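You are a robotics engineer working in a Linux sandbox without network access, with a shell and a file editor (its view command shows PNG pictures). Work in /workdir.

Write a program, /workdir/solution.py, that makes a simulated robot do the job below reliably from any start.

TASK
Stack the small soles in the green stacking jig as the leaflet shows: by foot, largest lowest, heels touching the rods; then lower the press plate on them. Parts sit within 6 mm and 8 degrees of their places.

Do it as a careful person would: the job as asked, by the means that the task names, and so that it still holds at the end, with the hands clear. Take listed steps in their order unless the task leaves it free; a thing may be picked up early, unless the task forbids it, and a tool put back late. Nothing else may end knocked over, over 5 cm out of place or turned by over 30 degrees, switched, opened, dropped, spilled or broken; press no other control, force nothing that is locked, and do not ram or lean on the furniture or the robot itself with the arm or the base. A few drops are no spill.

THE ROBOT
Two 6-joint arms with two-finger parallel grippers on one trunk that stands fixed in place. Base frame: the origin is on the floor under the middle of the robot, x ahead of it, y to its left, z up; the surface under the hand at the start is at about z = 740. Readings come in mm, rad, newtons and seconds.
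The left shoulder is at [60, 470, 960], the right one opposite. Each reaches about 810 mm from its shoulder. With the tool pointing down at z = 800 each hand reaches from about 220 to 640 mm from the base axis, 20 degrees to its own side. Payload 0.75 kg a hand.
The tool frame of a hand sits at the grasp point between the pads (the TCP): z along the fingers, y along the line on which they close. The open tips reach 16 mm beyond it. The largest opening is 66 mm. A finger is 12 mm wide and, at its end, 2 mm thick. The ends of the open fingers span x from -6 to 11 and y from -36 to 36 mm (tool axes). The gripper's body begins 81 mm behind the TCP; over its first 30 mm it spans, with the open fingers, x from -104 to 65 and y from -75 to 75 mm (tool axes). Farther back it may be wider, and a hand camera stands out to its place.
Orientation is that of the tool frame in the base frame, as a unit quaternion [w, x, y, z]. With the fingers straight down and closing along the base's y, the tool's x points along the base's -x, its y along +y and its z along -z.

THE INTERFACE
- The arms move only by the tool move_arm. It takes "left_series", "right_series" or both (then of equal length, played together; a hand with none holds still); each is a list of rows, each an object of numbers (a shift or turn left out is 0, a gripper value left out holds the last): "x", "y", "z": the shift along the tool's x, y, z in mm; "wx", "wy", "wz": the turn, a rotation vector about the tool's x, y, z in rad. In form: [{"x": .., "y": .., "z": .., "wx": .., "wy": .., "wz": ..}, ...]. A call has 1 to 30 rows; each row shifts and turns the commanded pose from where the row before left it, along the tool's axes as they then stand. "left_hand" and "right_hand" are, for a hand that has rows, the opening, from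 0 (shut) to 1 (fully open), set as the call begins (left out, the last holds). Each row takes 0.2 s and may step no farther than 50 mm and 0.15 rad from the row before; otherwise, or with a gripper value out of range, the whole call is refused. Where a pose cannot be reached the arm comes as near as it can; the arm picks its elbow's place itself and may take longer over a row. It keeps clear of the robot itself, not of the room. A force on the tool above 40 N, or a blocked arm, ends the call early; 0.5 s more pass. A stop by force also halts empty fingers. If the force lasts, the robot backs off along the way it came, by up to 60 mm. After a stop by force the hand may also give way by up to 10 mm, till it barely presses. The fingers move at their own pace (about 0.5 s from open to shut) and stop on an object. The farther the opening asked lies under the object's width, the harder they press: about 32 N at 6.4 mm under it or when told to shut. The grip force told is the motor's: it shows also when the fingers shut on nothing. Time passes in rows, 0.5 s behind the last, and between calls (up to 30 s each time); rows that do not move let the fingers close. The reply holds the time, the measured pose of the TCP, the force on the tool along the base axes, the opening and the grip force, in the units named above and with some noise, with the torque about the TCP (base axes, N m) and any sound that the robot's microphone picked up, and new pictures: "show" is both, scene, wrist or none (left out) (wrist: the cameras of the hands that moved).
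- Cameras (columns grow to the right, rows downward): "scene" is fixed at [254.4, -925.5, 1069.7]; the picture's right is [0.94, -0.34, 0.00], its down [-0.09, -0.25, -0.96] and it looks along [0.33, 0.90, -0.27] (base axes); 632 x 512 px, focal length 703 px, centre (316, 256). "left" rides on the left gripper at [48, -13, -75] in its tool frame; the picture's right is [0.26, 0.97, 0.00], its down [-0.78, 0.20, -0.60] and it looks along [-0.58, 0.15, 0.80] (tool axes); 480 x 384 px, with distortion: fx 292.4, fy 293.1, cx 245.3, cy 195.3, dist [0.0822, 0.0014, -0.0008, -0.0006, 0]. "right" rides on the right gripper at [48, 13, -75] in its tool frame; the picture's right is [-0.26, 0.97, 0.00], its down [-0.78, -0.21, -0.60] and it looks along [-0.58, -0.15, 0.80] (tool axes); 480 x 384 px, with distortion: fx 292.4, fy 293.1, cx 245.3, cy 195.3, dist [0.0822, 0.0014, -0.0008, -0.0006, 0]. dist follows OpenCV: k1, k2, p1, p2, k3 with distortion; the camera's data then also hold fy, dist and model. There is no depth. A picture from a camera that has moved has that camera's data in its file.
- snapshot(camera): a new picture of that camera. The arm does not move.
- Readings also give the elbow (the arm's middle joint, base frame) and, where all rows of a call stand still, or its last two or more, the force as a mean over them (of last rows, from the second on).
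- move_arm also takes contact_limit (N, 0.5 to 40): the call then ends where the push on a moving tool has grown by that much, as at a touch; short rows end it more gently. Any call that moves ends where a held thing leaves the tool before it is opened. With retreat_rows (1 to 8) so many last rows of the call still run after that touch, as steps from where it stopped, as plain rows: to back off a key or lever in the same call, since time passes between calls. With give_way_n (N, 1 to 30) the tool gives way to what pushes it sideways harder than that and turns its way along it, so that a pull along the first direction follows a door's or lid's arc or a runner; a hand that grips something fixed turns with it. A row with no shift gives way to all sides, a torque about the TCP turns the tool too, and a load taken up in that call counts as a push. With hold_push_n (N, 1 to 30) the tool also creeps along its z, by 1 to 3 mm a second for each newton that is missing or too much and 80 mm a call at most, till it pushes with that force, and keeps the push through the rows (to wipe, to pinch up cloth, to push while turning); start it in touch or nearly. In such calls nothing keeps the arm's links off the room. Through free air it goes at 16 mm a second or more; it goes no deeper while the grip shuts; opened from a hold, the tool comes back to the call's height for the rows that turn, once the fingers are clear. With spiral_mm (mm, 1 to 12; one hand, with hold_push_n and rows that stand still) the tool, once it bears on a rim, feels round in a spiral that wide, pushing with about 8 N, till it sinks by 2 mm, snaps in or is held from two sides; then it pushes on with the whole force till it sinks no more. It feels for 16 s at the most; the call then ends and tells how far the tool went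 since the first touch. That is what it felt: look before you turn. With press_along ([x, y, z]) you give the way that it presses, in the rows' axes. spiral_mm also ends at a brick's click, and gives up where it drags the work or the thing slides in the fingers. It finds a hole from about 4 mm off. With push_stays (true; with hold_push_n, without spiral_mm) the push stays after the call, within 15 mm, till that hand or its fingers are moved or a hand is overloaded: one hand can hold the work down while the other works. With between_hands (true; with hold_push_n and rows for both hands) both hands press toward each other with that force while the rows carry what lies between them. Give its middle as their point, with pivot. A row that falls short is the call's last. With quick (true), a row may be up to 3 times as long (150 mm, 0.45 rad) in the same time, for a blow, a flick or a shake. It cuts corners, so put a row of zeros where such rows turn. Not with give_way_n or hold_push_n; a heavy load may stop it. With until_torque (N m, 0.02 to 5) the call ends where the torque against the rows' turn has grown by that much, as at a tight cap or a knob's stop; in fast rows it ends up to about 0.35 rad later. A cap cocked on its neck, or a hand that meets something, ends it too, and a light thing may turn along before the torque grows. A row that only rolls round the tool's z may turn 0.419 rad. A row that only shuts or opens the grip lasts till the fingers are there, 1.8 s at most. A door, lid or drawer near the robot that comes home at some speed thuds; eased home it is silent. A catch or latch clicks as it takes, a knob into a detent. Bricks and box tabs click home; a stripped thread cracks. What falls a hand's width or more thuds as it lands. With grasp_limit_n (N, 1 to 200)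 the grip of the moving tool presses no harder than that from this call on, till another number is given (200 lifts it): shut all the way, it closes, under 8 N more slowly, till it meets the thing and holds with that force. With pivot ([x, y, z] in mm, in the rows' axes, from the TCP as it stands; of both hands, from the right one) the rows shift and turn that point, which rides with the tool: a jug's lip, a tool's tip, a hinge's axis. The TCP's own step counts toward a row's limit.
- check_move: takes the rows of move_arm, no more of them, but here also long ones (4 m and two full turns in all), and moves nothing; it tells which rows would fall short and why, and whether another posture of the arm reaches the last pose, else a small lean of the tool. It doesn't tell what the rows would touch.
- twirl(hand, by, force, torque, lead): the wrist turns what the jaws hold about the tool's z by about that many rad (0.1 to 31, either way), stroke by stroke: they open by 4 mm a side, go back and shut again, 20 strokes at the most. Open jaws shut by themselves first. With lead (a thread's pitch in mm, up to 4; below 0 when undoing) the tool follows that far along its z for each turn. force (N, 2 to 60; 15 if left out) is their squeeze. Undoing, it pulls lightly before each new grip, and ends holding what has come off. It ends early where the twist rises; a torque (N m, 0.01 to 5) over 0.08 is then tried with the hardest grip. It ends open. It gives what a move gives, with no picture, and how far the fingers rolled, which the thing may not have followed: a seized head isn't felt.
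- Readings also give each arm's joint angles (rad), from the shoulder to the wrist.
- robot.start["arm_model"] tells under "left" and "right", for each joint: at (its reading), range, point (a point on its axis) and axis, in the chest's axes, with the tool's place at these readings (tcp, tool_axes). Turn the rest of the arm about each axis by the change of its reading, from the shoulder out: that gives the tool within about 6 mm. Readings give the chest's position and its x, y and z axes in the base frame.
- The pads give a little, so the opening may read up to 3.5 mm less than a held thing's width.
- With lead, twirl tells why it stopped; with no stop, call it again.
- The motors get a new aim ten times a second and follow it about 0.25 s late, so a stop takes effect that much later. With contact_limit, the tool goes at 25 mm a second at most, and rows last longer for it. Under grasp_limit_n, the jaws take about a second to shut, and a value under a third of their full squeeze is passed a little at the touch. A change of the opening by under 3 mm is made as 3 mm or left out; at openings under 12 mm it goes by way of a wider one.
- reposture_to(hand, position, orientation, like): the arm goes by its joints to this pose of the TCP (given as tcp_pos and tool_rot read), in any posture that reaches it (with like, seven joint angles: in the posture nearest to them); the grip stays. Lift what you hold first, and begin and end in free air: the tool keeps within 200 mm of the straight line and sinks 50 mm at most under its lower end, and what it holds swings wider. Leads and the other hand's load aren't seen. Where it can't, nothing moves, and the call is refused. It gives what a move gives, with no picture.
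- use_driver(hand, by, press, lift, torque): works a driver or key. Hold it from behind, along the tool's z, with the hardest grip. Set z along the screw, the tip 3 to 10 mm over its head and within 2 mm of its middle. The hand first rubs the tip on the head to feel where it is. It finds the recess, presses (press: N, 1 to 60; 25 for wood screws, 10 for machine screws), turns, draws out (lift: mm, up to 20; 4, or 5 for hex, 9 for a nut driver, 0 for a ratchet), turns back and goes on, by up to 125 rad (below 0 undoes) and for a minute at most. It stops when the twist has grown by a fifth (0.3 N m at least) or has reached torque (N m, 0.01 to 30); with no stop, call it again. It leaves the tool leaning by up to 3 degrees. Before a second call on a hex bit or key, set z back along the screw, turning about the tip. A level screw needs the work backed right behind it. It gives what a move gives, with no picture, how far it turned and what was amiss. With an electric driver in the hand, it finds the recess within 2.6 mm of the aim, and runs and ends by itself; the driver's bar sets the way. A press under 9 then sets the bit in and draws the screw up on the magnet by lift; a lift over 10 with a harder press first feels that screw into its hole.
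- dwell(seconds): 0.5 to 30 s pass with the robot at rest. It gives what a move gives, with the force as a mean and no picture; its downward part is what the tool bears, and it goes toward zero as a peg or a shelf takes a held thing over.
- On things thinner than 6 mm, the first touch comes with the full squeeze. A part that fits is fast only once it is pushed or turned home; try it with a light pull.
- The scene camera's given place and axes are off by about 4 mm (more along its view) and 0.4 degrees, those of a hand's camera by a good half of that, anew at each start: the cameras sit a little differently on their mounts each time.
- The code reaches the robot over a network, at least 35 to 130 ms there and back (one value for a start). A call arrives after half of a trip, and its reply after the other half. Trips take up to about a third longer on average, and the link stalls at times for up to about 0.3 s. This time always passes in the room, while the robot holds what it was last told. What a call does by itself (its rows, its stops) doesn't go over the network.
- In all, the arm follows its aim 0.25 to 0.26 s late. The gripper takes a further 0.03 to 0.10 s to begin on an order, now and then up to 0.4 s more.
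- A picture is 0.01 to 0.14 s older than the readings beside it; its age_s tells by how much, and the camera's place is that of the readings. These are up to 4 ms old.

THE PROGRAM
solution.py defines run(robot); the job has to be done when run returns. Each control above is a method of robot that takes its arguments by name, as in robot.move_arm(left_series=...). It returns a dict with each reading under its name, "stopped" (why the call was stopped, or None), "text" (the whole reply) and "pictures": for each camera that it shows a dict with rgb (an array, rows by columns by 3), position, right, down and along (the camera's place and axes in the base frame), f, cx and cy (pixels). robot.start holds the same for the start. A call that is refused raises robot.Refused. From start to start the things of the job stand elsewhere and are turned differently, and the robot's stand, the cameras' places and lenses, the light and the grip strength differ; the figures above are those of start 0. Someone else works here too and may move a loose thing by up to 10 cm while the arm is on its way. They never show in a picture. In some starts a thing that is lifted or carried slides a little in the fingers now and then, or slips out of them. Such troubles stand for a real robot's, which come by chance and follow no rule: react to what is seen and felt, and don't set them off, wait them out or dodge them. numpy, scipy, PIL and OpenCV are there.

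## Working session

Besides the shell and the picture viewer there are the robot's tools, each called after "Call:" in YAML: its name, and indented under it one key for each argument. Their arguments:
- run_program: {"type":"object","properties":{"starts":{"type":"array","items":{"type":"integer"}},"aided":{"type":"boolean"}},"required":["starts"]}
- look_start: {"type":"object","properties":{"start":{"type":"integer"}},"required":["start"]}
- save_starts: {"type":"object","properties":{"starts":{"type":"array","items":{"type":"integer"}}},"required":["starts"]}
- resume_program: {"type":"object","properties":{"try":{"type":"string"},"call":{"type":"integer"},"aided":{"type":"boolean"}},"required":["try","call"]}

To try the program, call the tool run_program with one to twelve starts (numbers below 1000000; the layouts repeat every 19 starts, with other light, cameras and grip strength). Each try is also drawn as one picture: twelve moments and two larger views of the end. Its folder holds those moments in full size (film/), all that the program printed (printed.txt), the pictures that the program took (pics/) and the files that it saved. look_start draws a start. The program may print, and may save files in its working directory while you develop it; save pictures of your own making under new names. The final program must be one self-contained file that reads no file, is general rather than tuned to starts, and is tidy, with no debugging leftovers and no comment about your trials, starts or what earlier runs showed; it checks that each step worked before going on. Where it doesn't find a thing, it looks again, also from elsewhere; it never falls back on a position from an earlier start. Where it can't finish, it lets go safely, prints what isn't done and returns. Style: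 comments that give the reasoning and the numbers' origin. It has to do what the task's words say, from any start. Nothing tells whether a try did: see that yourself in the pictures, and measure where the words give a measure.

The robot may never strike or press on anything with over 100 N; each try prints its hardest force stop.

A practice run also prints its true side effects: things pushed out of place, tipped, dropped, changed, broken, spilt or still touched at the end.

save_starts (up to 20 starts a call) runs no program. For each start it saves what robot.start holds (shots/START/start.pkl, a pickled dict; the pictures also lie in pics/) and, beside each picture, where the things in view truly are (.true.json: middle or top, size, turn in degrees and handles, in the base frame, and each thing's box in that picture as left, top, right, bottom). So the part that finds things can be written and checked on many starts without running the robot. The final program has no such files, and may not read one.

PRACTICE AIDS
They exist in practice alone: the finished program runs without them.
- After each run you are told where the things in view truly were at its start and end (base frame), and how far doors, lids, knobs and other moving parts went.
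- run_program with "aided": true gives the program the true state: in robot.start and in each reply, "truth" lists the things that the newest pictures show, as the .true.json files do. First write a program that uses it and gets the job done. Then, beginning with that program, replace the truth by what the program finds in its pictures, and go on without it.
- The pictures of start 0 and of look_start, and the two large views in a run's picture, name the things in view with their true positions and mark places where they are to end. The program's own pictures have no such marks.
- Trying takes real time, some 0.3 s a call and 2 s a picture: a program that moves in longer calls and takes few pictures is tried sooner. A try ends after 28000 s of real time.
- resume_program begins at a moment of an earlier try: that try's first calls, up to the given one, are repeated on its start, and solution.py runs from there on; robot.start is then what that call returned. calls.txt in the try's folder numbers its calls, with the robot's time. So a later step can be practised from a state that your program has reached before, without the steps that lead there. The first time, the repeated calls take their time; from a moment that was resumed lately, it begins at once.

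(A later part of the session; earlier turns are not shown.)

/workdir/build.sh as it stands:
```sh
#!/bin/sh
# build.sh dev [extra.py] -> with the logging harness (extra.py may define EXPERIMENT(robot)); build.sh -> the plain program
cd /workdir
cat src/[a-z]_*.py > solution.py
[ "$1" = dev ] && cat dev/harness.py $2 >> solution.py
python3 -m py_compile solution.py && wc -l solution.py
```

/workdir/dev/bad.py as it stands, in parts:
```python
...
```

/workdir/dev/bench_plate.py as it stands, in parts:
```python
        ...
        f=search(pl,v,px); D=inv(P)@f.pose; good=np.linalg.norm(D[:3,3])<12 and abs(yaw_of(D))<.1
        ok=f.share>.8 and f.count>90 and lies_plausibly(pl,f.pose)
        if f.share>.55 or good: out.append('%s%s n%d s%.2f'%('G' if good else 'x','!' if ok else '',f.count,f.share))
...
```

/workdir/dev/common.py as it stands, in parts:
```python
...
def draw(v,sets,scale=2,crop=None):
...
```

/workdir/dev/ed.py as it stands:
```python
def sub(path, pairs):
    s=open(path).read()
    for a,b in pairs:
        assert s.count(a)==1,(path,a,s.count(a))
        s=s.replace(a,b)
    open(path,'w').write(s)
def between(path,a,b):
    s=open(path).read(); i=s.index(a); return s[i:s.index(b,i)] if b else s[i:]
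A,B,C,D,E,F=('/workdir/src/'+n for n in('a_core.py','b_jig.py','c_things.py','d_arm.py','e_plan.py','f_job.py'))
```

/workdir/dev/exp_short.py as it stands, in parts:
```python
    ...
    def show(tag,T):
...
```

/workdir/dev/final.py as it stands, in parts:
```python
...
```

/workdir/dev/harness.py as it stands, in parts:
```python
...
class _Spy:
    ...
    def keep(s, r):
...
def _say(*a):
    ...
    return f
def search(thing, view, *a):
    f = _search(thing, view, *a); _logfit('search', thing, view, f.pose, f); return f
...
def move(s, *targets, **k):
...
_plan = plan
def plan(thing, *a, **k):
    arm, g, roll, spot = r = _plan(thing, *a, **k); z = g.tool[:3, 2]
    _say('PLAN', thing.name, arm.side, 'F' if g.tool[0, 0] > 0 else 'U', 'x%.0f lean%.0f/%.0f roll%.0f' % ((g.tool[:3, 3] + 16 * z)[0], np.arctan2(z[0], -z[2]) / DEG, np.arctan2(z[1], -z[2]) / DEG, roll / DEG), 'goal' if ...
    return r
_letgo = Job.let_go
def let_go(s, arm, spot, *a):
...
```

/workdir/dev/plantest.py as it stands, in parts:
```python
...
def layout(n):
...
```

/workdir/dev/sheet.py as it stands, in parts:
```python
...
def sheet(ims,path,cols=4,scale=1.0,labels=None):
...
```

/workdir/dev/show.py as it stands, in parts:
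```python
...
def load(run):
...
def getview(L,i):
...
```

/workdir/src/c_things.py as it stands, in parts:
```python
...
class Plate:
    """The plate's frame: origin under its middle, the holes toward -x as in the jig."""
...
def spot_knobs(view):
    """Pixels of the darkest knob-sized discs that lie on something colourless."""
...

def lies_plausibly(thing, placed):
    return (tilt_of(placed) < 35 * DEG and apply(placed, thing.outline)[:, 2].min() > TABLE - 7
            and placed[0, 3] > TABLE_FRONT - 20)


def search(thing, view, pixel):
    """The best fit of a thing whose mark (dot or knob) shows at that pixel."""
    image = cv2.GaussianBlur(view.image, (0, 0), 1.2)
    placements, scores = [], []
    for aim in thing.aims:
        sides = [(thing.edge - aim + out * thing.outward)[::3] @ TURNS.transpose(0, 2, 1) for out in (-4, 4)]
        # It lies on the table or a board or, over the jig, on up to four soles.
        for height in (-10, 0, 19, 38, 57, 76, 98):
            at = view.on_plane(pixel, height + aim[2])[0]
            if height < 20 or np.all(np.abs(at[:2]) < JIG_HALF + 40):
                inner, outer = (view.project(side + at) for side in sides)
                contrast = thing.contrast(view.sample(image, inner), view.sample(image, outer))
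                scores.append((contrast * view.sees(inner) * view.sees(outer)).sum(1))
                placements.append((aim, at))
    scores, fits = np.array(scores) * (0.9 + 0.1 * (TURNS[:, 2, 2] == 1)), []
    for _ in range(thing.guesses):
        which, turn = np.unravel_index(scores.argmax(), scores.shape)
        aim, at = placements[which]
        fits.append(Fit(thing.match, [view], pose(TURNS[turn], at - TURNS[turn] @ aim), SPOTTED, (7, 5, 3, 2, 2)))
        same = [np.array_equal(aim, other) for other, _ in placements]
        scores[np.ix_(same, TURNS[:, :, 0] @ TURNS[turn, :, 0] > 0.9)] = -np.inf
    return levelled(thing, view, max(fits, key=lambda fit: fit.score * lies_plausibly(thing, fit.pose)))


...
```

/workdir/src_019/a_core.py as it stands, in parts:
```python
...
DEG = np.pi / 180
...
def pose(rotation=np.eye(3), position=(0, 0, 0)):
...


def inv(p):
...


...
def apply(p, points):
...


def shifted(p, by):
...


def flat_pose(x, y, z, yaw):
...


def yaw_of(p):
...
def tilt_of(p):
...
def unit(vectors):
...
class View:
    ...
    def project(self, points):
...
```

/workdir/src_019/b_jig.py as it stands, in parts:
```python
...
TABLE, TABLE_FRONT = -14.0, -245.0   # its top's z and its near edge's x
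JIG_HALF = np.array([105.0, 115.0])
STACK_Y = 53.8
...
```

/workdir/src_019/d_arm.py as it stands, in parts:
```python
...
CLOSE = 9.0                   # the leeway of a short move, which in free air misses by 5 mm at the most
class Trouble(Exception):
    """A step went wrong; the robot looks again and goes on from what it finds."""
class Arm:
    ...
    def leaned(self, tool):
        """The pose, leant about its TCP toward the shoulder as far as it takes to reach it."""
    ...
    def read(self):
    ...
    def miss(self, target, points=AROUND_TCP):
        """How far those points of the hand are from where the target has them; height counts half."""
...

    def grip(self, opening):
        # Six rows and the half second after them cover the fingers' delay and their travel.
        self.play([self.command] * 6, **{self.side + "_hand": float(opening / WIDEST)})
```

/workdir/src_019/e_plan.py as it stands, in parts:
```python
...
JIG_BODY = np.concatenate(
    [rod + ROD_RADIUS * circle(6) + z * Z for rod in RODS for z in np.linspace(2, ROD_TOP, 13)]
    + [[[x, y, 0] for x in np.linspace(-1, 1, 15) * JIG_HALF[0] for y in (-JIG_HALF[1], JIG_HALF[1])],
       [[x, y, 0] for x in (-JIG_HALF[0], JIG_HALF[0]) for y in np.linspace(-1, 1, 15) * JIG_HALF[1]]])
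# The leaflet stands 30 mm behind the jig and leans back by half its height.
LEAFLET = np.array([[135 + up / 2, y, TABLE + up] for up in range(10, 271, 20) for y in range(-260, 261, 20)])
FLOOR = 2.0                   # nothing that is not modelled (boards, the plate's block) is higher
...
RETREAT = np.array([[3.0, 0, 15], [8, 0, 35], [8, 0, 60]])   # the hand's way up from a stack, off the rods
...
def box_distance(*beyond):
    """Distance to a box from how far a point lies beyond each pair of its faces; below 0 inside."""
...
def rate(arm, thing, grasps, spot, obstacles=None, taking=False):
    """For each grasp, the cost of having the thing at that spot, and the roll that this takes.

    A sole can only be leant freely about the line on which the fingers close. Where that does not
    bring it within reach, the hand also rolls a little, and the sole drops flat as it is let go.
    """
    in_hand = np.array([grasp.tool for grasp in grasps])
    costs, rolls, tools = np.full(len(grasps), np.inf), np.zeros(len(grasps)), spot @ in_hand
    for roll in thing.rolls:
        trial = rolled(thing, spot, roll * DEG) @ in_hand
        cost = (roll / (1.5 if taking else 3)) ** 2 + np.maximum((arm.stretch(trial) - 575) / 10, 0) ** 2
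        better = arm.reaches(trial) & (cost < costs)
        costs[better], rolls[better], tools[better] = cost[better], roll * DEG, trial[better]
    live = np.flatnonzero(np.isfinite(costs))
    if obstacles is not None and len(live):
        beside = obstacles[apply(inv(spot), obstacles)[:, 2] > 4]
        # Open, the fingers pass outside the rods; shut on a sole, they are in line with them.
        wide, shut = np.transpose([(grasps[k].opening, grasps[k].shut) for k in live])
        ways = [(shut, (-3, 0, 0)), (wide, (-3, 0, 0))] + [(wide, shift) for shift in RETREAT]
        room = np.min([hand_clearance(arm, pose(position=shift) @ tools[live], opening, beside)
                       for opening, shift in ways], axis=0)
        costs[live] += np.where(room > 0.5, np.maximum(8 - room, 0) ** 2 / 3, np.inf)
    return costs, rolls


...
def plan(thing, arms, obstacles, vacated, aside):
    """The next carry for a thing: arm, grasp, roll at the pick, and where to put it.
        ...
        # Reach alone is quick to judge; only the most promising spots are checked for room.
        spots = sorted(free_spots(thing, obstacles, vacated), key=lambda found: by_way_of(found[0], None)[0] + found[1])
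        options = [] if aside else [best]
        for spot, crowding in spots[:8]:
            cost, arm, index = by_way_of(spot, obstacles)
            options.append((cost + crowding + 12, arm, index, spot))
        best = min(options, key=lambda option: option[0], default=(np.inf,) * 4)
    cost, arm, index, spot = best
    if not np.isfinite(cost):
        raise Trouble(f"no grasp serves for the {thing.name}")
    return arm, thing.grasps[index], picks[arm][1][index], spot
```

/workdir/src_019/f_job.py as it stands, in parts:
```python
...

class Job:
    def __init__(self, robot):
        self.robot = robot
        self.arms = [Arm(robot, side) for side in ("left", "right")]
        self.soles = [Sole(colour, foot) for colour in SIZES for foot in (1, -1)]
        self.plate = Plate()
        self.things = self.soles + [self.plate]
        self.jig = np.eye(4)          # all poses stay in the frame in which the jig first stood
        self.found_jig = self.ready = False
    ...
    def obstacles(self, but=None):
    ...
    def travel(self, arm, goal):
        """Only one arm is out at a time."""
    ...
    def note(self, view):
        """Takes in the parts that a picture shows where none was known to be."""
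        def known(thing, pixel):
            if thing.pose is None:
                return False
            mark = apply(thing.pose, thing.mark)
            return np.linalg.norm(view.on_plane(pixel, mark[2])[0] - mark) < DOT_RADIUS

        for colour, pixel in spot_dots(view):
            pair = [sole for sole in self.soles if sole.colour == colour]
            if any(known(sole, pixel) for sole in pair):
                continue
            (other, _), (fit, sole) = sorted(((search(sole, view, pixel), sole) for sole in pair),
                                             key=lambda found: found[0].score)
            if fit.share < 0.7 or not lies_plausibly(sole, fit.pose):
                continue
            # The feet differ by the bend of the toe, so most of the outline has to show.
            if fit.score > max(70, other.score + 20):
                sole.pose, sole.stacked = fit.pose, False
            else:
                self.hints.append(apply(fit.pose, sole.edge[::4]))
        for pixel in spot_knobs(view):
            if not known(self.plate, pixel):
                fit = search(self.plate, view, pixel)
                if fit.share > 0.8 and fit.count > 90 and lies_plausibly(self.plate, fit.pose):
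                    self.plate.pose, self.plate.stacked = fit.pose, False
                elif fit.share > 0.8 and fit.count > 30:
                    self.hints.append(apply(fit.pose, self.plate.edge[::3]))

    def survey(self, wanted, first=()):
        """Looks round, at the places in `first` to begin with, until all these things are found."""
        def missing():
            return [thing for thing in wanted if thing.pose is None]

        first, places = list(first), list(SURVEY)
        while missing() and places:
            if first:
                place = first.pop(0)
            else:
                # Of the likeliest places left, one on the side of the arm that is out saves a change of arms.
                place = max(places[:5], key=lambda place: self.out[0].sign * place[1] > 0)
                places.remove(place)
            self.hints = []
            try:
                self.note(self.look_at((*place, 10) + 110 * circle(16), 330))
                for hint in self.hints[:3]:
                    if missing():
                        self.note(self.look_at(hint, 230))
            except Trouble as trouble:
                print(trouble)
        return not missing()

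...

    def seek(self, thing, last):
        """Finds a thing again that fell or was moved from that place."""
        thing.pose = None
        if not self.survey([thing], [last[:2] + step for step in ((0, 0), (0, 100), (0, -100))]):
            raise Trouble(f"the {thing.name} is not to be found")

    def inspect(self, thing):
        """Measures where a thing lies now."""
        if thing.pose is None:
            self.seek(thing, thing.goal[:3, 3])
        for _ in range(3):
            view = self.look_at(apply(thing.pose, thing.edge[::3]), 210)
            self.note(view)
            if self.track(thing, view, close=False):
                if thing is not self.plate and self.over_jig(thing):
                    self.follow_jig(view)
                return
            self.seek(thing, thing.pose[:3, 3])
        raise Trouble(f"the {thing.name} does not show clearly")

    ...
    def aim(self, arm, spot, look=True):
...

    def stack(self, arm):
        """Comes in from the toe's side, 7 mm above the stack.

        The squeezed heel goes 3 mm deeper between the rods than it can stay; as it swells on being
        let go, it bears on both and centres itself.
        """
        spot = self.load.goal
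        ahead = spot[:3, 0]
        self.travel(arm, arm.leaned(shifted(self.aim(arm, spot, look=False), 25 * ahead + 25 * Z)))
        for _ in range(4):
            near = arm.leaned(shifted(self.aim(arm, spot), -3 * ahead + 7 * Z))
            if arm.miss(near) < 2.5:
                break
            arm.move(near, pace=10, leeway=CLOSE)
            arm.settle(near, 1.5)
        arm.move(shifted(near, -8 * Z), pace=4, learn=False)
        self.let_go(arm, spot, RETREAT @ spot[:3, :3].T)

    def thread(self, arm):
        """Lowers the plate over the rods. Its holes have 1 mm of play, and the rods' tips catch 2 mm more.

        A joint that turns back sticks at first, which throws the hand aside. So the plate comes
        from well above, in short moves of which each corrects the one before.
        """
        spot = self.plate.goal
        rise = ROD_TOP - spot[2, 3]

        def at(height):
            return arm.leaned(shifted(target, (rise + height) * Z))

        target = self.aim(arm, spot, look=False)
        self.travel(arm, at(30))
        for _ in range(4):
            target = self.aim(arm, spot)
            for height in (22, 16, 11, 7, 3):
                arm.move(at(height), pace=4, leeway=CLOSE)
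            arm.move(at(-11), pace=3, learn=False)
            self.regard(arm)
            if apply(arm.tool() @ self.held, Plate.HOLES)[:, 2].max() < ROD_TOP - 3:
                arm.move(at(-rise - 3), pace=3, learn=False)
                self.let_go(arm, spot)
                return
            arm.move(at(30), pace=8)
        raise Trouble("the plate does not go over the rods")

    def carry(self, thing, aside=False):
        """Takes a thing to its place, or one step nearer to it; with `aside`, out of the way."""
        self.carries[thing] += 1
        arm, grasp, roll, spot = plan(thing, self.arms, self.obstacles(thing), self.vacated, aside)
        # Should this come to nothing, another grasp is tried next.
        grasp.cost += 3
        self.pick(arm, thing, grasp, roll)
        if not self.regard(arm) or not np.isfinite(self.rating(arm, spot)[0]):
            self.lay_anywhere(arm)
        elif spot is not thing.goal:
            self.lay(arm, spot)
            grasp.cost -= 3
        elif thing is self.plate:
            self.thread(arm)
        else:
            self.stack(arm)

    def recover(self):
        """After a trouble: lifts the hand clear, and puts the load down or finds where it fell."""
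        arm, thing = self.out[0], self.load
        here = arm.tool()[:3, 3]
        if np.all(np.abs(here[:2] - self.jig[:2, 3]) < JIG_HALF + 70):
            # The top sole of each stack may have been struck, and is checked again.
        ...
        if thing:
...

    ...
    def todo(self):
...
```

View /workdir/v/a.png

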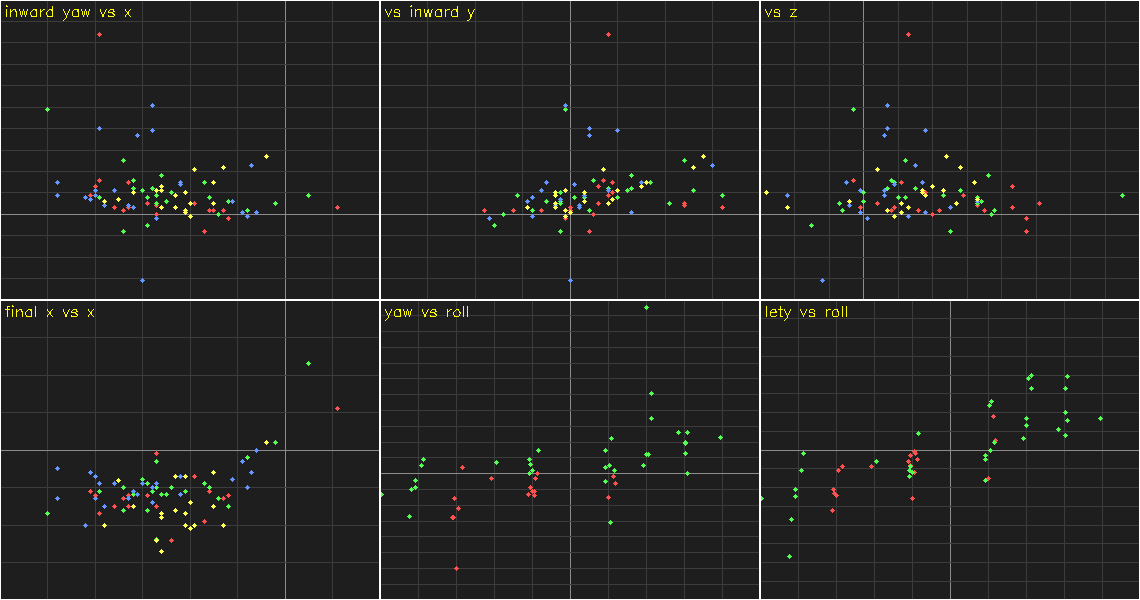

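```bash
cd /workdir && cat > dev/moved.py <<'E'
# things whose true pose changed between views while not being handled
import pickle,sys,glob,numpy as np
for r in [r for a in sys.argv[1:] for r in sorted(glob.glob(f'/workdir/runs/{a}*'))]:
    L=pickle.load(open(r+'/log.pkl','rb')); last={}; j=None; names=None
    order=[f"{c}-dot {f} sole" for c in('green','red','blue','yellow') for f in('left','right')]+['press plate']
    held={n:set() for n in order}
    for n,s in L['states'].items():
        if s['load'] is not None: held[order[s['load']]].add(n)
    for i,v in enumerate(L['views']):
        j=v['truth'].get('stacking jig',j)
        for name,t in v['truth'].items():
            if name in last and 'centre' in t:
                n0,t0=last[name]; d=np.array(t['centre'])-t0['centre']
                if np.linalg.norm(d)>6 and not any(n0-3<=h<=v['n']+1 for h in held.get(name,())):
                    o=[*j['centre'][:2],754]
                    print(r[-11:],name,n0,v['n'],np.array(t0['centre'])-o,t0.get('yaw'),'->',np.array(t['centre'])-o,t.get('yaw'),'tilt',t.get('tilt'),'d%.0f'%np.linalg.norm(d))
            last[name]=(v['n'],t)
E
python3 dev/moved.py 015 016 017 019
cat > dev/mc_moved.py <<'E'
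exec(open('/workdir/dev/plantest.py').read().split("if __name__")[0])
rng=np.random.default_rng(int(sys.argv[1])); tot=bad=0
for n in range(19):
    j,arms,things=layout(n)
    for trial in range(int(sys.argv[2])):
        t=things[rng.integers(9)]; keep=t.pose
        obs=np.concatenate([JIG_BODY,LEAFLET]+[apply(o.pose,o.body) for o in things if o is not t])
        for _ in range(200):
            a=rng.uniform(0,7); P=flat_pose(*(keep[:3,3]+rng.uniform(40,100)*np.array([np.cos(a),np.sin(a),0])),yaw_of(keep)+rng.normal(0,.3))
            W=apply(P,t.outline); gap=np.linalg.norm(W[:,None,:2]-obs[None,:,:2],axis=2).min()
            if gap>4 and W[:,0].min()>TABLE_FRONT and not np.any(np.all(abs(W[:,:2])<JIG_HALF,1)) and box_distance(*(abs(apply(inv(P),obs))-t.half*.7).T[:2]).min()>0: break
        else: continue
        t.pose=P; tot+=1; s=''
        for leg in range(4):
            try: arm,g,roll,spot=plan(t,arms,obs,[],False)
            except Trouble: s+=' FAIL'; break
            s+=' '+arm.side[0]; t.pose=spot
            if spot is t.goal: break
        if 'FAIL' in s or leg>1:
            bad+='FAIL' in s; free=[np.isfinite(rate(a,t,t.grasps,P,None,True)[0]).sum() for a in arms]
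            print(n,t.name,np.round(P[:2,3]),'yaw%.0f gap%.0f'%(yaw_of(P)/DEG,gap),s,'reach',free,flush=True)
        t.pose=keep
print(tot,bad)
E
(timeout 560 python3 dev/mc_moved.py 1 8 > /tmp/m1.txt &) ; timeout 560 python3 dev/mc_moved.py 2 8 > /tmp/m2.txt; sleep 5; cat /tmp/m1.txt /tmp/m2.txt | sed 's/np.int64//g'
```

```text
0 blue-dot left sole [-89. 241.] yaw92 gap6  FAIL reach [(104), (0)]
11 blue-dot left sole [-86. 245.] yaw86 gap9  FAIL reach [(104), (0)]
152 2
14 blue-dot left sole [-103.  256.] yaw97 gap5  FAIL reach [(104), (0)]
152 1Traceback (most recent call last):
  File "/workdir/dev/moved.py", line 7, in <module>
    for n,s in L['states'].items():
               ~^^^^^^^^^^
KeyError: 'states'
```

```bash
cd /workdir && python3 dev/moved.py 017 019
```

```text
019_start21 green-dot right sole 121 125 [-191.  -15.   -5.] -179.0 -> [-183.   50.   -5.] -180.0 tilt 0 d65
019_start23 yellow-dot left sole 338 341 [ 30. 290.   4.] -94.0 -> [ 11. 341.   4.] -91.0 tilt 0 d54
019_start25 red-dot right sole 194 196 [ 18. 380.   4.] -87.0 -> [ 34. 354.   4.] -86.0 tilt 0 d31
019_start32 green-dot left sole 95 99 [-191.  -14.   -5.] -15.0 -> [-174.   11.   -5.] -15.0 tilt 0 d30
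019_start36 blue-dot left sole 267 270 [-76. 297.   4.] -10.0 -> [-80. 235.   4.] -10.0 tilt 0 d62
```

```bash
cd /workdir && timeout 570 python3 dev/bench_plate.py 1 > /tmp/bp2.txt; grep "seen0.00" /tmp/bp2.txt | wc -l; grep "seen0.00" /tmp/bp2.txt | grep -E "x! |x n[4-9][0-9] s(0.[789]|1)|x n1[0-9][0-9]" | head -40; tail -1 /tmp/bp2.txt
```

```text
7
start0 49 seen0.00 tilt0 ['x n97 s0.80']
start32 87 seen0.00 tilt5 ['x n72 s0.75', 'x n67 s0.74']
full views 26 accepted 24.0 all 57 accepted 40.0 good 53.0 neg 389 99.48113656044006
```

```bash
cd /workdir && grep "seen0.00" /tmp/bp2.txt; cat > /tmp/a.py <<'E'
exec(open('/workdir/dev/show.py').read().split("if __name__")[0])
ims=[];pl=Plate()
for run,i in(('017_start0',49),('019_start32',87)):
    L=load(run); v=getview(L,i); sets=[]
    for px in spot_knobs(v):
        f=search(pl,v,px)
        if f.share>.6: sets.append((v.project(apply(f.pose,pl.edge)),(255,0,0))); print(f.pose[:3,3],tilt_of(f.pose)/DEG,f.share,f.count,f.score,lies_plausibly(pl,f.pose))
    ims.append(draw(v,sets,1.3))
sheet(ims,'/workdir/v/a.png',cols=2)
E
python3 /tmp/a.py; grep -o "G! n[0-9]* s[0-9.]*" /tmp/bp2.txt | sort -k3 | head -12 | tr '\n' ' '
```

```text
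start0 49 seen0.00 tilt0 ['x n97 s0.80']
start10 95 seen0.00 tilt5 ['G n65 s0.84']
start23 19 seen0.00 tilt12 ['x n40 s0.61']
start23 128 seen0.00 tilt12 ['x n39 s0.60']
start28 18 seen0.00 tilt5 ['x n34 s0.60']
start32 20 seen0.00 tilt5 ['x n57 s0.55']
start32 87 seen0.00 tilt5 ['x n72 s0.75', 'x n67 s0.74']
[-552.56   45.34  -22.67] 27.31103870208871 0.8016528925619835 97 92.88156530627907 False
[-455.67 -195.39  -15.51] 32.12689894961998 0.75 72 60.331895685981564 False
[-469.77 -215.83  -24.33] 32.052613694617634 0.7362637362637363 67 55.56384269230243 False
G! n121 s0.90 G! n129 s0.91 G! n135 s0.91 G! n129 s0.92 G! n138 s0.93 G! n138 s0.93 G! n107 s0.94 G! n139 s0.94 G! n97 s0.94 G! n141 s0.95 G! n99 s0.95 G! n114 s0.97 
```

View /workdir/v/a.png

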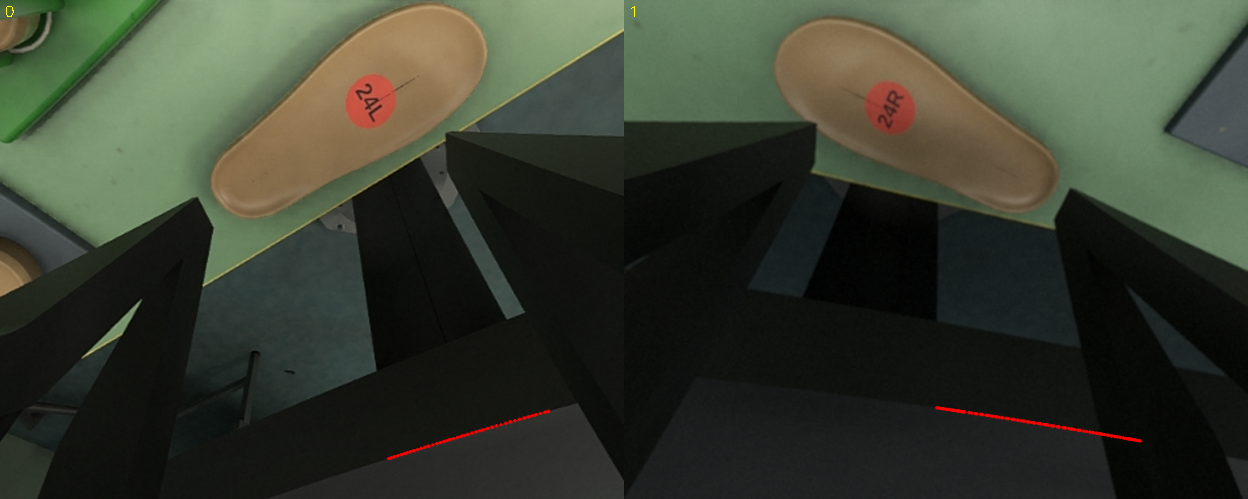

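```bash
cd /workdir && cat > /tmp/e.py <<'E'
exec(open('/workdir/dev/ed.py').read())
sub(C,[(between(C,'def lies_plausibly','def search('),'''def lies_plausibly(thing, placed, view):
    """On the table and before the leaflet, which shows the parts too; and not seen edge on,
    as any straight line would fit then."""
    x, y = placed[:2, 3]
    return (tilt_of(placed) < 35 * DEG and apply(placed, thing.outline)[:, 2].min() > TABLE - 7
            and x > TABLE_FRONT - 20 and (x < LEAFLET_FOOT + 30 or abs(y) > LEAFLET_HALF)
            and unit(view.pose[:3, 3] - placed[:3, 3]) @ placed[:3, 2] > 0.3)


'''),("lies_plausibly(thing, fit.pose)))","lies_plausibly(thing, fit.pose, view)))")])
sub(B,[("JIG_HALF = ","LEAFLET_FOOT, LEAFLET_HALF = 135, 260   # the leaflet's foot's x and half its width\nJIG_HALF = ")])
sub(E,[("""LEAFLET = np.array([[135 + up / 2, y, TABLE + up] for up in range(10, 271, 20) for y in range(-260, 261, 20)])""",
"""LEAFLET = np.array([[LEAFLET_FOOT + up / 2, y, TABLE + up] for up in range(10, 271, 20)
                    for y in range(-LEAFLET_HALF, LEAFLET_HALF + 1, 20)])"""),
("""    if not np.isfinite(cost):
        raise Trouble(f"no grasp serves for the {thing.name}")
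    return arm, thing.grasps[index], picks[arm][1][index], spot""","""    return (arm, thing.grasps[index], picks[arm][1][index], spot) if np.isfinite(cost) else None"""),
("[(shut, (-3, 0, 0)), (wide, (-3, 0, 0))]","[(shut, (-3, 0, 0)), (wide, (-3, 0, 0))]")])
sub(F,[("not lies_plausibly(sole, fit.pose)","not lies_plausibly(sole, fit.pose, view)"),
(between(F,"            if not known(self.plate, pixel):","    def survey("),'''            if known(self.plate, pixel):
                continue
            fit = search(self.plate, view, pixel)
            if fit.share < 0.55 or fit.count < 30 or not lies_plausibly(self.plate, fit.pose, view):
                continue
            if fit.share > 0.85 and fit.count > 90:
                self.plate.pose, self.plate.stacked = fit.pose, False
            else:
                self.hints.append(apply(fit.pose, self.plate.edge[::3]))

'''),
(between(F,"    def seek(","    def inspect("),'''    def seek(self, thing, last=None):
        """Finds a thing, beginning round the place from which it fell or was moved."""
        thing.pose = None
        first = [] if last is None else [last[:2] + step for step in ((0, 0), (0, 100), (0, -100))]
        if not self.survey([thing], first):
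            raise Trouble(f"the {thing.name} is not to be found")

'''),
("self.seek(thing, thing.goal[:3, 3])","self.seek(thing)"),
(between(F,"    def stack(","    def thread("),'''    def stack(self, arm):
        """Comes in from the toe's side and down along the rods, and lets go 1.5 mm above the stack.

        The squeezed heel is set 1 mm deeper between the rods than it can stay, so that it bears on
        both once it has swollen. Set much deeper, it would spring back and turn.
        """
        spot = self.load.goal

        def at(height, ahead=-HEEL_BITE):
            return arm.leaned(shifted(target, ahead * spot[:3, 0] + height * Z))

        target = self.aim(arm, spot, look=False)
        self.travel(arm, at(28, ahead=25))
        for _ in range(3):
            target = self.aim(arm, spot)
            arm.move(at(22), pace=10, leeway=CLOSE)
            arm.descend(at(height) for height in (16, 11, 6, 1.5))
            target = self.aim(arm, spot)
            if arm.miss(at(1.5)) < 2.2:
                break
        self.let_go(arm, spot, RETREAT @ spot[:3, :3].T)

'''),
("""            for height in (22, 16, 11, 7, 3):
                arm.move(at(height), pace=4, leeway=CLOSE)
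""","""            arm.descend(at(height) for height in (22, 16, 11, 7, 3))
"""),
("""        arm, grasp, roll, spot = plan(thing, self.arms, self.obstacles(thing), self.vacated, aside)
""","""        planned = plan(thing, self.arms, self.obstacles(thing), self.vacated, aside)
        if planned is None:
            return self.make_room(thing)
        arm, grasp, roll, spot = planned
"""),
("    def recover(self):",'''    def make_room(self, thing):
        """Where the fingers find no room beside a thing, its nearest loose neighbour is cleared away."""
        def gap(other):
            return np.linalg.norm(apply(other.pose, other.edge)[:, None] - apply(thing.pose, thing.edge), axis=2).min()

        loose = [other for other in self.todo() if other is not thing and other.pose is not None]
        for other in sorted(loose, key=gap):
            if gap(other) < 40 and plan(other, self.arms, self.obstacles(other), self.vacated, aside=True):
                return self.carry(other, aside=True)
        raise Trouble(f"no grasp serves for the {thing.name}")

    def recover(self):'''),
("class Job:","HEEL_BITE = 2.2\n\n\nclass Job:")])
sub(D,[("    def grip(self, opening):",'''    def descend(self, targets):
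        """A joint that turns back sticks at first, which throws the hand aside by up to 4 mm. So an
        exact place is reached from well above, in short moves of which each corrects the one before."""
        for target in targets:
            self.move(target, pace=4, leeway=CLOSE)

    def grip(self, opening):''')])
sub('/workdir/dev/harness.py',[("    arm, g, roll, spot = r = _plan(thing, *a, **k); z","    r = _plan(thing, *a, **k)\n    if r is None: _say('NOPLAN', thing.name); return\n    arm, g, roll, spot = r; z")])
sub('/workdir/dev/bench_plate.py',[("f.share>.8 and f.count>90 and lies_plausibly(pl,f.pose)","f.share>.85 and f.count>90 and lies_plausibly(pl,f.pose,v)")])
E
python3 /tmp/e.py && ./build.sh dev
```

```text
1577 solution.py
```

Call:
run_program:
  starts: [39,45,46,50,52,54,56,43]
  aided: true

```text
start 39: the program ran to its end; ended at 839 s after 461 calls; force stops 0; side effects: none; picture: runs/020_start39/film.png
truly, at the start (base frame, mm): red-dot right sole middle [517.0, 395.0, 758.0], turned -87.0 degrees; yellow-dot left sole middle [530.0, 305.0, 758.0], turned -94.0 degrees; green-dot right sole middle [512.0, 217.0, 758.0], turned -92.0 degrees; blue-dot left sole middle [408.0, 315.0, 758.0], turned -4.0 degrees; green-dot left sole middle [425.0, -194.0, 758.0], turned 82.0 degrees; yellow-dot right sole middle [523.0, -280.0, 758.0], turned -76.0 degrees; red-dot left sole middle [525.0, -371.0, 758.0], turned -84.0 degrees; blue-dot right sole middle [340.0, 264.0, 758.0], turned 179.0 degrees; press plate middle [320.0, -385.0, 767.0], turned 97.0 degrees; stacking jig middle [490.0, 20.0, 796.0], turned -90.0 degrees; press plate board middle [454.0, -291.0, 748.0], turned -81.0 degrees; sole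 board middle [460.0, 305.0, 744.0], turned -90.0 degrees
truly, at the end (base frame, mm): red-dot right sole middle [481.0, -34.0, 782.0], turned -90.0 degrees; yellow-dot left sole middle [465.0, 74.0, 820.0], turned -90.0 degrees; green-dot right sole middle [488.0, -34.0, 763.0], turned -90.0 degrees; blue-dot left sole middle [473.0, 73.0, 801.0], turned -91.0 degrees; green-dot left sole middle [488.0, 73.0, 763.0], turned -90.0 degrees; yellow-dot right sole middle [465.0, -34.0, 820.0], turned -90.0 degrees; red-dot left sole middle [481.0, 73.0, 782.0], turned -90.0 degrees; blue-dot right sole middle [474.0, -34.0, 801.0], turned -90.0 degrees; press plate middle [436.0, 21.0, 847.0], turned -90.0 degrees; sole board middle [460.0, 305.0, 744.0], turned -90.0 degrees; press plate board middle [454.0, -291.0, 748.0], turned -81.0 degrees
the green-dot right sole cannot be put there as it is held
the red-dot left sole is no longer where it was
The soles are stacked and the press plate lies on them.
calls 461 sim 839 real 456

start 45: the program ran to its end; ended at 777 s after 440 calls; force stops 0; side effects: none; picture: runs/020_start45/film.png
truly, at the start (base frame, mm): red-dot right sole middle [508.0, 400.0, 758.0], turned -87.0 degrees; yellow-dot left sole middle [520.0, 310.0, 758.0], turned -94.0 degrees; green-dot right sole middle [502.0, 222.0, 758.0], turned -92.0 degrees; blue-dot left sole middle [398.0, 320.0, 758.0], turned -4.0 degrees; green-dot left sole middle [506.0, -179.0, 758.0], turned 88.0 degrees; yellow-dot right sole middle [527.0, -297.0, 758.0], turned -81.0 degrees; red-dot left sole middle [521.0, -388.0, 758.0], turned -89.0 degrees; blue-dot right sole middle [330.0, 270.0, 758.0], turned 179.0 degrees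; press plate middle [348.0, -329.0, 773.0], turned -76.0 degrees; stacking jig middle [490.0, 20.0, 796.0], turned -90.0 degrees; press plate board middle [457.0, -302.0, 748.0], turned -86.0 degrees; sole board middle [450.0, 310.0, 744.0], turned -90.0 degrees
truly, at the end (base frame, mm): red-dot right sole middle [482.0, -31.0, 782.0], turned -89.0 degrees; yellow-dot left sole middle [464.0, 73.0, 820.0], turned -90.0 degrees; green-dot right sole middle [488.0, -33.0, 763.0], turned -89.0 degrees; blue-dot left sole middle [473.0, 73.0, 801.0], turned -91.0 degrees; green-dot left sole middle [489.0, 75.0, 763.0], turned -89.0 degrees; yellow-dot right sole middle [464.0, -33.0, 820.0], turned -89.0 degrees; red-dot left sole middle [481.0, 73.0, 782.0], turned -90.0 degrees; blue-dot right sole middle [473.0, -33.0, 801.0], turned -89.0 degrees; press plate middle [436.0, 21.0, 847.0], turned -90.0 degrees; sole board middle [450.0, 310.0, 744.0], turned -90.0 degrees; press plate board middle [457.0, -302.0, 748.0], turned -86.0 degrees
the red-dot right sole is no longer where it was
The soles are stacked and the press plate lies on them.
calls 440 sim 777 real 407

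start 46: the program ran to its end; ended at 684 s after 382 calls; force stops 0; side effects: none; picture: runs/020_start46/film.png
truly, at the start (base frame, mm): red-dot right sole middle [415.0, 542.0, 758.0], turned 86.0 degrees; yellow-dot left sole middle [489.0, 419.0, 758.0], turned 111.0 degrees; green-dot right sole middle [452.0, 322.0, 758.0], turned -92.0 degrees; blue-dot left sole middle [348.0, 420.0, 758.0], turned -4.0 degrees; green-dot left sole middle [462.0, -87.0, 758.0], turned -83.0 degrees; yellow-dot right sole middle [487.0, -172.0, 758.0], turned -80.0 degrees; red-dot left sole middle [483.0, -263.0, 758.0], turned -88.0 degrees; blue-dot right sole middle [280.0, 370.0, 758.0], turned 179.0 degrees; press plate middle [318.0, -187.0, 773.0], turned -85.0 degrees; sole board middle [400.0, 410.0, 744.0], turned -90.0 degrees; stacking jig middle [440.0, 120.0, 796.0], turned -90.0 degrees; stacking leaflet middle [705.0, 137.0, 873.0], turned -88.0 degrees; press plate board middle [417.0, -178.0, 748.0], turned -85.0 degrees
truly, at the end (base frame, mm): red-dot right sole middle [431.0, 68.0, 782.0], turned -88.0 degrees; yellow-dot left sole middle [414.0, 174.0, 820.0], turned -90.0 degrees; green-dot right sole middle [438.0, 67.0, 763.0], turned -89.0 degrees; blue-dot left sole middle [423.0, 173.0, 801.0], turned -91.0 degrees; green-dot left sole middle [438.0, 174.0, 763.0], turned -90.0 degrees; yellow-dot right sole middle [414.0, 66.0, 820.0], turned -90.0 degrees; red-dot left sole middle [432.0, 174.0, 782.0], turned -90.0 degrees; blue-dot right sole middle [424.0, 68.0, 801.0], turned -88.0 degrees; press plate middle [385.0, 120.0, 847.0], turned -90.0 degrees; sole board middle [400.0, 410.0, 744.0], turned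 -90.0 degrees; press plate board middle [417.0, -178.0, 748.0], turned -85.0 degrees; stacking jig middle [440.0, 120.0, 796.0], turned -90.0 degrees
the yellow-dot right sole is no longer where it was
The soles are stacked and the press plate lies on them.
calls 382 sim 684 real 369

start 50: the program ran to its end; ended at 690 s after 395 calls; force stops 0; side effects: none; picture: runs/020_start50/film.png
truly, at the start (base frame, mm): red-dot right sole middle [468.0, 508.0, 758.0], turned -84.0 degrees; yellow-dot left sole middle [485.0, 418.0, 758.0], turned -91.0 degrees; green-dot right sole middle [473.0, 330.0, 758.0], turned -89.0 degrees; blue-dot left sole middle [363.0, 421.0, 758.0], turned -1.0 degrees; green-dot left sole middle [465.0, -99.0, 758.0], turned 90.0 degrees; yellow-dot right sole middle [468.0, -200.0, 758.0], turned -90.0 degrees; red-dot left sole middle [449.0, -289.0, 758.0], turned -98.0 degrees; blue-dot right sole middle [298.0, 367.0, 758.0], turned -178.0 degrees; press plate middle [299.0, -185.0, 773.0], turned -95.0 degrees; stacking jig middle [440.0, 120.0, 796.0], turned -90.0 degrees; press plate board middle [398.0, -194.0, 748.0], turned -95.0 degrees; sole board middle [416.0, 414.0, 744.0], turned -87.0 degrees; stacking leaflet middle [709.0, 124.0, 873.0], turned -90.0 degrees
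truly, at the end (base frame, mm): red-dot right sole middle [431.0, 66.0, 782.0], turned -90.0 degrees; yellow-dot left sole middle [414.0, 173.0, 820.0], turned -91.0 degrees; green-dot right sole middle [438.0, 67.0, 763.0], turned -89.0 degrees; blue-dot left sole middle [424.0, 174.0, 801.0], turned -90.0 degrees; green-dot left sole middle [438.0, 174.0, 763.0], turned -90.0 degrees; yellow-dot right sole middle [414.0, 67.0, 820.0], turned -89.0 degrees; red-dot left sole middle [431.0, 174.0, 782.0], turned -89.0 degrees; blue-dot right sole middle [424.0, 67.0, 801.0], turned -89.0 degrees; press plate middle [386.0, 121.0, 847.0], turned -90.0 degrees; sole board middle [416.0, 414.0, 744.0], turned -87.0 degrees; press plate board middle [398.0, -194.0, 748.0], turned -95.0 degrees; stacking jig middle [440.0, 120.0, 796.0], turned -90.0 degrees
the red-dot left sole is no longer where it was
The soles are stacked and the press plate lies on them.
calls 395 sim 690 real 363

start 52: the program ran to its end; ended at 844 s after 513 calls; force stops 0; side effects: none; picture: runs/020_start52/film.png
truly, at the start (base frame, mm): red-dot right sole middle [508.0, 350.0, 758.0], turned -87.0 degrees; yellow-dot left sole middle [520.0, 260.0, 758.0], turned -94.0 degrees; green-dot right sole middle [502.0, 172.0, 758.0], turned -92.0 degrees; blue-dot left sole middle [398.0, 270.0, 758.0], turned -4.0 degrees; green-dot left sole middle [511.0, -217.0, 758.0], turned 87.0 degrees; yellow-dot right sole middle [521.0, -318.0, 758.0], turned -83.0 degrees; red-dot left sole middle [509.0, -439.0, 758.0], turned -105.0 degrees; blue-dot right sole middle [330.0, 220.0, 758.0], turned 179.0 degrees; press plate middle [351.0, -323.0, 773.0],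 turned -88.0 degrees; stacking jig middle [490.0, -30.0, 796.0], turned -90.0 degrees; press plate board middle [451.0, -321.0, 748.0], turned -88.0 degrees; sole board middle [450.0, 260.0, 744.0], turned -90.0 degrees; stacking leaflet middle [753.0, -3.0, 873.0], turned -89.0 degrees
truly, at the end (base frame, mm): red-dot right sole middle [482.0, -81.0, 782.0], turned -89.0 degrees; yellow-dot left sole middle [464.0, 24.0, 820.0], turned -90.0 degrees; green-dot right sole middle [489.0, -82.0, 763.0], turned -90.0 degrees; blue-dot left sole middle [473.0, 23.0, 801.0], turned -91.0 degrees; green-dot left sole middle [489.0, 24.0, 763.0], turned -91.0 degrees; yellow-dot right sole middle [464.0, -82.0, 820.0], turned -88.0 degrees; red-dot left sole middle [483.0, 22.0, 782.0], turned -91.0 degrees; blue-dot right sole middle [473.0, -81.0, 801.0], turned -87.0 degrees; press plate middle [435.0, -29.0, 847.0], turned -90.0 degrees; press plate board middle [451.0, -321.0, 748.0], turned -88.0 degrees; sole board middle [450.0, 260.0, 744.0], turned -90.0 degrees
the green-dot left sole is no longer where it was
the blue-dot left sole cannot be put there as it is held
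the right arm stopped: stopped in row 5 (right hand): the held thing left the tool; the commanded pose is now the measured one
The soles are stacked and the press plate lies on them.
calls 513 sim 844 real 463

start 54: the program ran to its end; ended at 864 s after 476 calls; force stops 0; side effects: none; picture: runs/020_start54/film.png
truly, at the start (base frame, mm): red-dot right sole middle [565.0, 345.0, 758.0], turned -90.0 degrees; yellow-dot left sole middle [572.0, 254.0, 758.0], turned -97.0 degrees; green-dot right sole middle [549.0, 168.0, 758.0], turned -95.0 degrees; blue-dot left sole middle [451.0, 272.0, 758.0], turned -7.0 degrees; green-dot left sole middle [557.0, -225.0, 758.0], turned -90.0 degrees; yellow-dot right sole middle [580.0, -307.0, 758.0], turned -94.0 degrees; red-dot left sole middle [555.0, -403.0, 758.0], turned -95.0 degrees; blue-dot right sole middle [380.0, 226.0, 758.0], turned 176.0 degrees; press plate middle [345.0, -339.0, 766.0], turned 86.0 degrees; press plate board middle [501.0, -310.0, 748.0], turned -92.0 degrees; sole board middle [502.0, 259.0, 744.0], turned -93.0 degrees; stacking jig middle [540.0, -30.0, 796.0], turned -90.0 degrees
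truly, at the end (base frame, mm): red-dot right sole middle [531.0, -84.0, 782.0], turned -90.0 degrees; yellow-dot left sole middle [514.0, 22.0, 820.0], turned -93.0 degrees; green-dot right sole middle [538.0, -83.0, 763.0], turned -90.0 degrees; blue-dot left sole middle [524.0, 20.0, 801.0], turned -94.0 degrees; green-dot left sole middle [538.0, 21.0, 763.0], turned -92.0 degrees; yellow-dot right sole middle [514.0, -83.0, 820.0], turned -89.0 degrees; red-dot left sole middle [532.0, 21.0, 782.0], turned -92.0 degrees; blue-dot right sole middle [523.0, -83.0, 801.0], turned -90.0 degrees; press plate middle [486.0, -30.0, 847.0], turned -90.0 degrees; press plate board middle [501.0, -310.0, 748.0], turned -92.0 degrees; sole board middle [502.0, 259.0, 744.0], turned -93.0 degrees
the left arm did not get where it was sent
The soles are stacked and the press plate lies on them.
calls 476 sim 864 real 465

start 56: the program ran to its end; ended at 1023 s after 563 calls; force stops 0; side effects: none; picture: runs/020_start56/film.png
truly, at the start (base frame, mm): red-dot right sole middle [516.0, 391.0, 758.0], turned -90.0 degrees; yellow-dot left sole middle [524.0, 300.0, 758.0], turned -97.0 degrees; green-dot right sole middle [501.0, 214.0, 758.0], turned -95.0 degrees; blue-dot left sole middle [403.0, 317.0, 758.0], turned -7.0 degrees; green-dot left sole middle [502.0, -182.0, 758.0], turned -88.0 degrees; yellow-dot right sole middle [520.0, -270.0, 758.0], turned -85.0 degrees; red-dot left sole middle [523.0, -394.0, 758.0], turned 100.0 degrees; blue-dot right sole middle [332.0, 271.0, 758.0], turned 176.0 degrees; press plate middle [333.0, -364.0, 769.0], turned 63.0 degrees; press plate board middle [450.0, -270.0, 748.0],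 turned -90.0 degrees; stacking jig middle [490.0, 20.0, 796.0], turned -90.0 degrees; sole board middle [454.0, 304.0, 744.0], turned -93.0 degrees
truly, at the end (base frame, mm): red-dot right sole middle [481.0, -33.0, 782.0], turned -89.0 degrees; yellow-dot left sole middle [465.0, 73.0, 820.0], turned -91.0 degrees; green-dot right sole middle [488.0, -33.0, 763.0], turned -89.0 degrees; blue-dot left sole middle [473.0, 74.0, 801.0], turned -90.0 degrees; green-dot left sole middle [488.0, 74.0, 763.0], turned -90.0 degrees; yellow-dot right sole middle [464.0, -33.0, 820.0], turned -90.0 degrees; red-dot left sole middle [481.0, 73.0, 782.0], turned -91.0 degrees; blue-dot right sole middle [474.0, -32.0, 801.0], turned -89.0 degrees; press plate middle [435.0, 21.0, 847.0], turned -90.0 degrees; sole board middle [454.0, 304.0, 744.0], turned -93.0 degrees; press plate board middle [450.0, -270.0, 748.0], turned -90.0 degrees
the green-dot left sole is no longer where it was
the red-dot right sole cannot be put there as it is held
the blue-dot right sole cannot be put there as it is held
the red-dot right sole is no longer where it was
the yellow-dot right sole cannot be put there as it is held
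The soles are stacked and the press plate lies on them.
calls 563 sim 1023 real 535

start 43: the program ran to its end; ended at 808 s after 477 calls; force stops 0; side effects: none; picture: runs/020_start43/film.png
truly, at the start (base frame, mm): red-dot right sole middle [563.0, 402.0, 758.0], turned -88.0 degrees; yellow-dot left sole middle [573.0, 311.0, 758.0], turned -95.0 degrees; green-dot right sole middle [553.0, 224.0, 758.0], turned -93.0 degrees; blue-dot left sole middle [452.0, 324.0, 758.0], turned -5.0 degrees; green-dot left sole middle [559.0, -178.0, 758.0], turned -94.0 degrees; yellow-dot right sole middle [568.0, -266.0, 758.0], turned -91.0 degrees; red-dot left sole middle [547.0, -355.0, 758.0], turned -99.0 degrees; blue-dot right sole middle [383.0, 275.0, 758.0], turned 178.0 degrees; press plate middle [388.0, -310.0, 772.0], turned 99.0 degrees; sole board middle [503.0, 313.0, 744.0], turned -91.0 degrees; stacking jig middle [540.0, 20.0, 796.0], turned -90.0 degrees; press plate board middle [498.0, -260.0, 748.0], turned -96.0 degrees
truly, at the end (base frame, mm): red-dot right sole middle [531.0, -32.0, 782.0], turned -88.0 degrees; yellow-dot left sole middle [514.0, 73.0, 820.0], turned -91.0 degrees; green-dot right sole middle [538.0, -33.0, 763.0], turned -90.0 degrees; blue-dot left sole middle [524.0, 71.0, 801.0], turned -93.0 degrees; green-dot left sole middle [539.0, 73.0, 763.0], turned -90.0 degrees; yellow-dot right sole middle [514.0, -33.0, 820.0], turned -89.0 degrees; red-dot left sole middle [531.0, 73.0, 782.0], turned -91.0 degrees; blue-dot right sole middle [523.0, -32.0, 801.0], turned -88.0 degrees; press plate middle [486.0, 20.0, 847.0], turned -90.0 degrees; sole board middle [503.0, 313.0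, 744.0], turned -91.0 degrees; press plate board middle [498.0, -260.0, 748.0], turned -96.0 degrees
The soles are stacked and the press plate lies on them.
calls 477 sim 808 real 438
```

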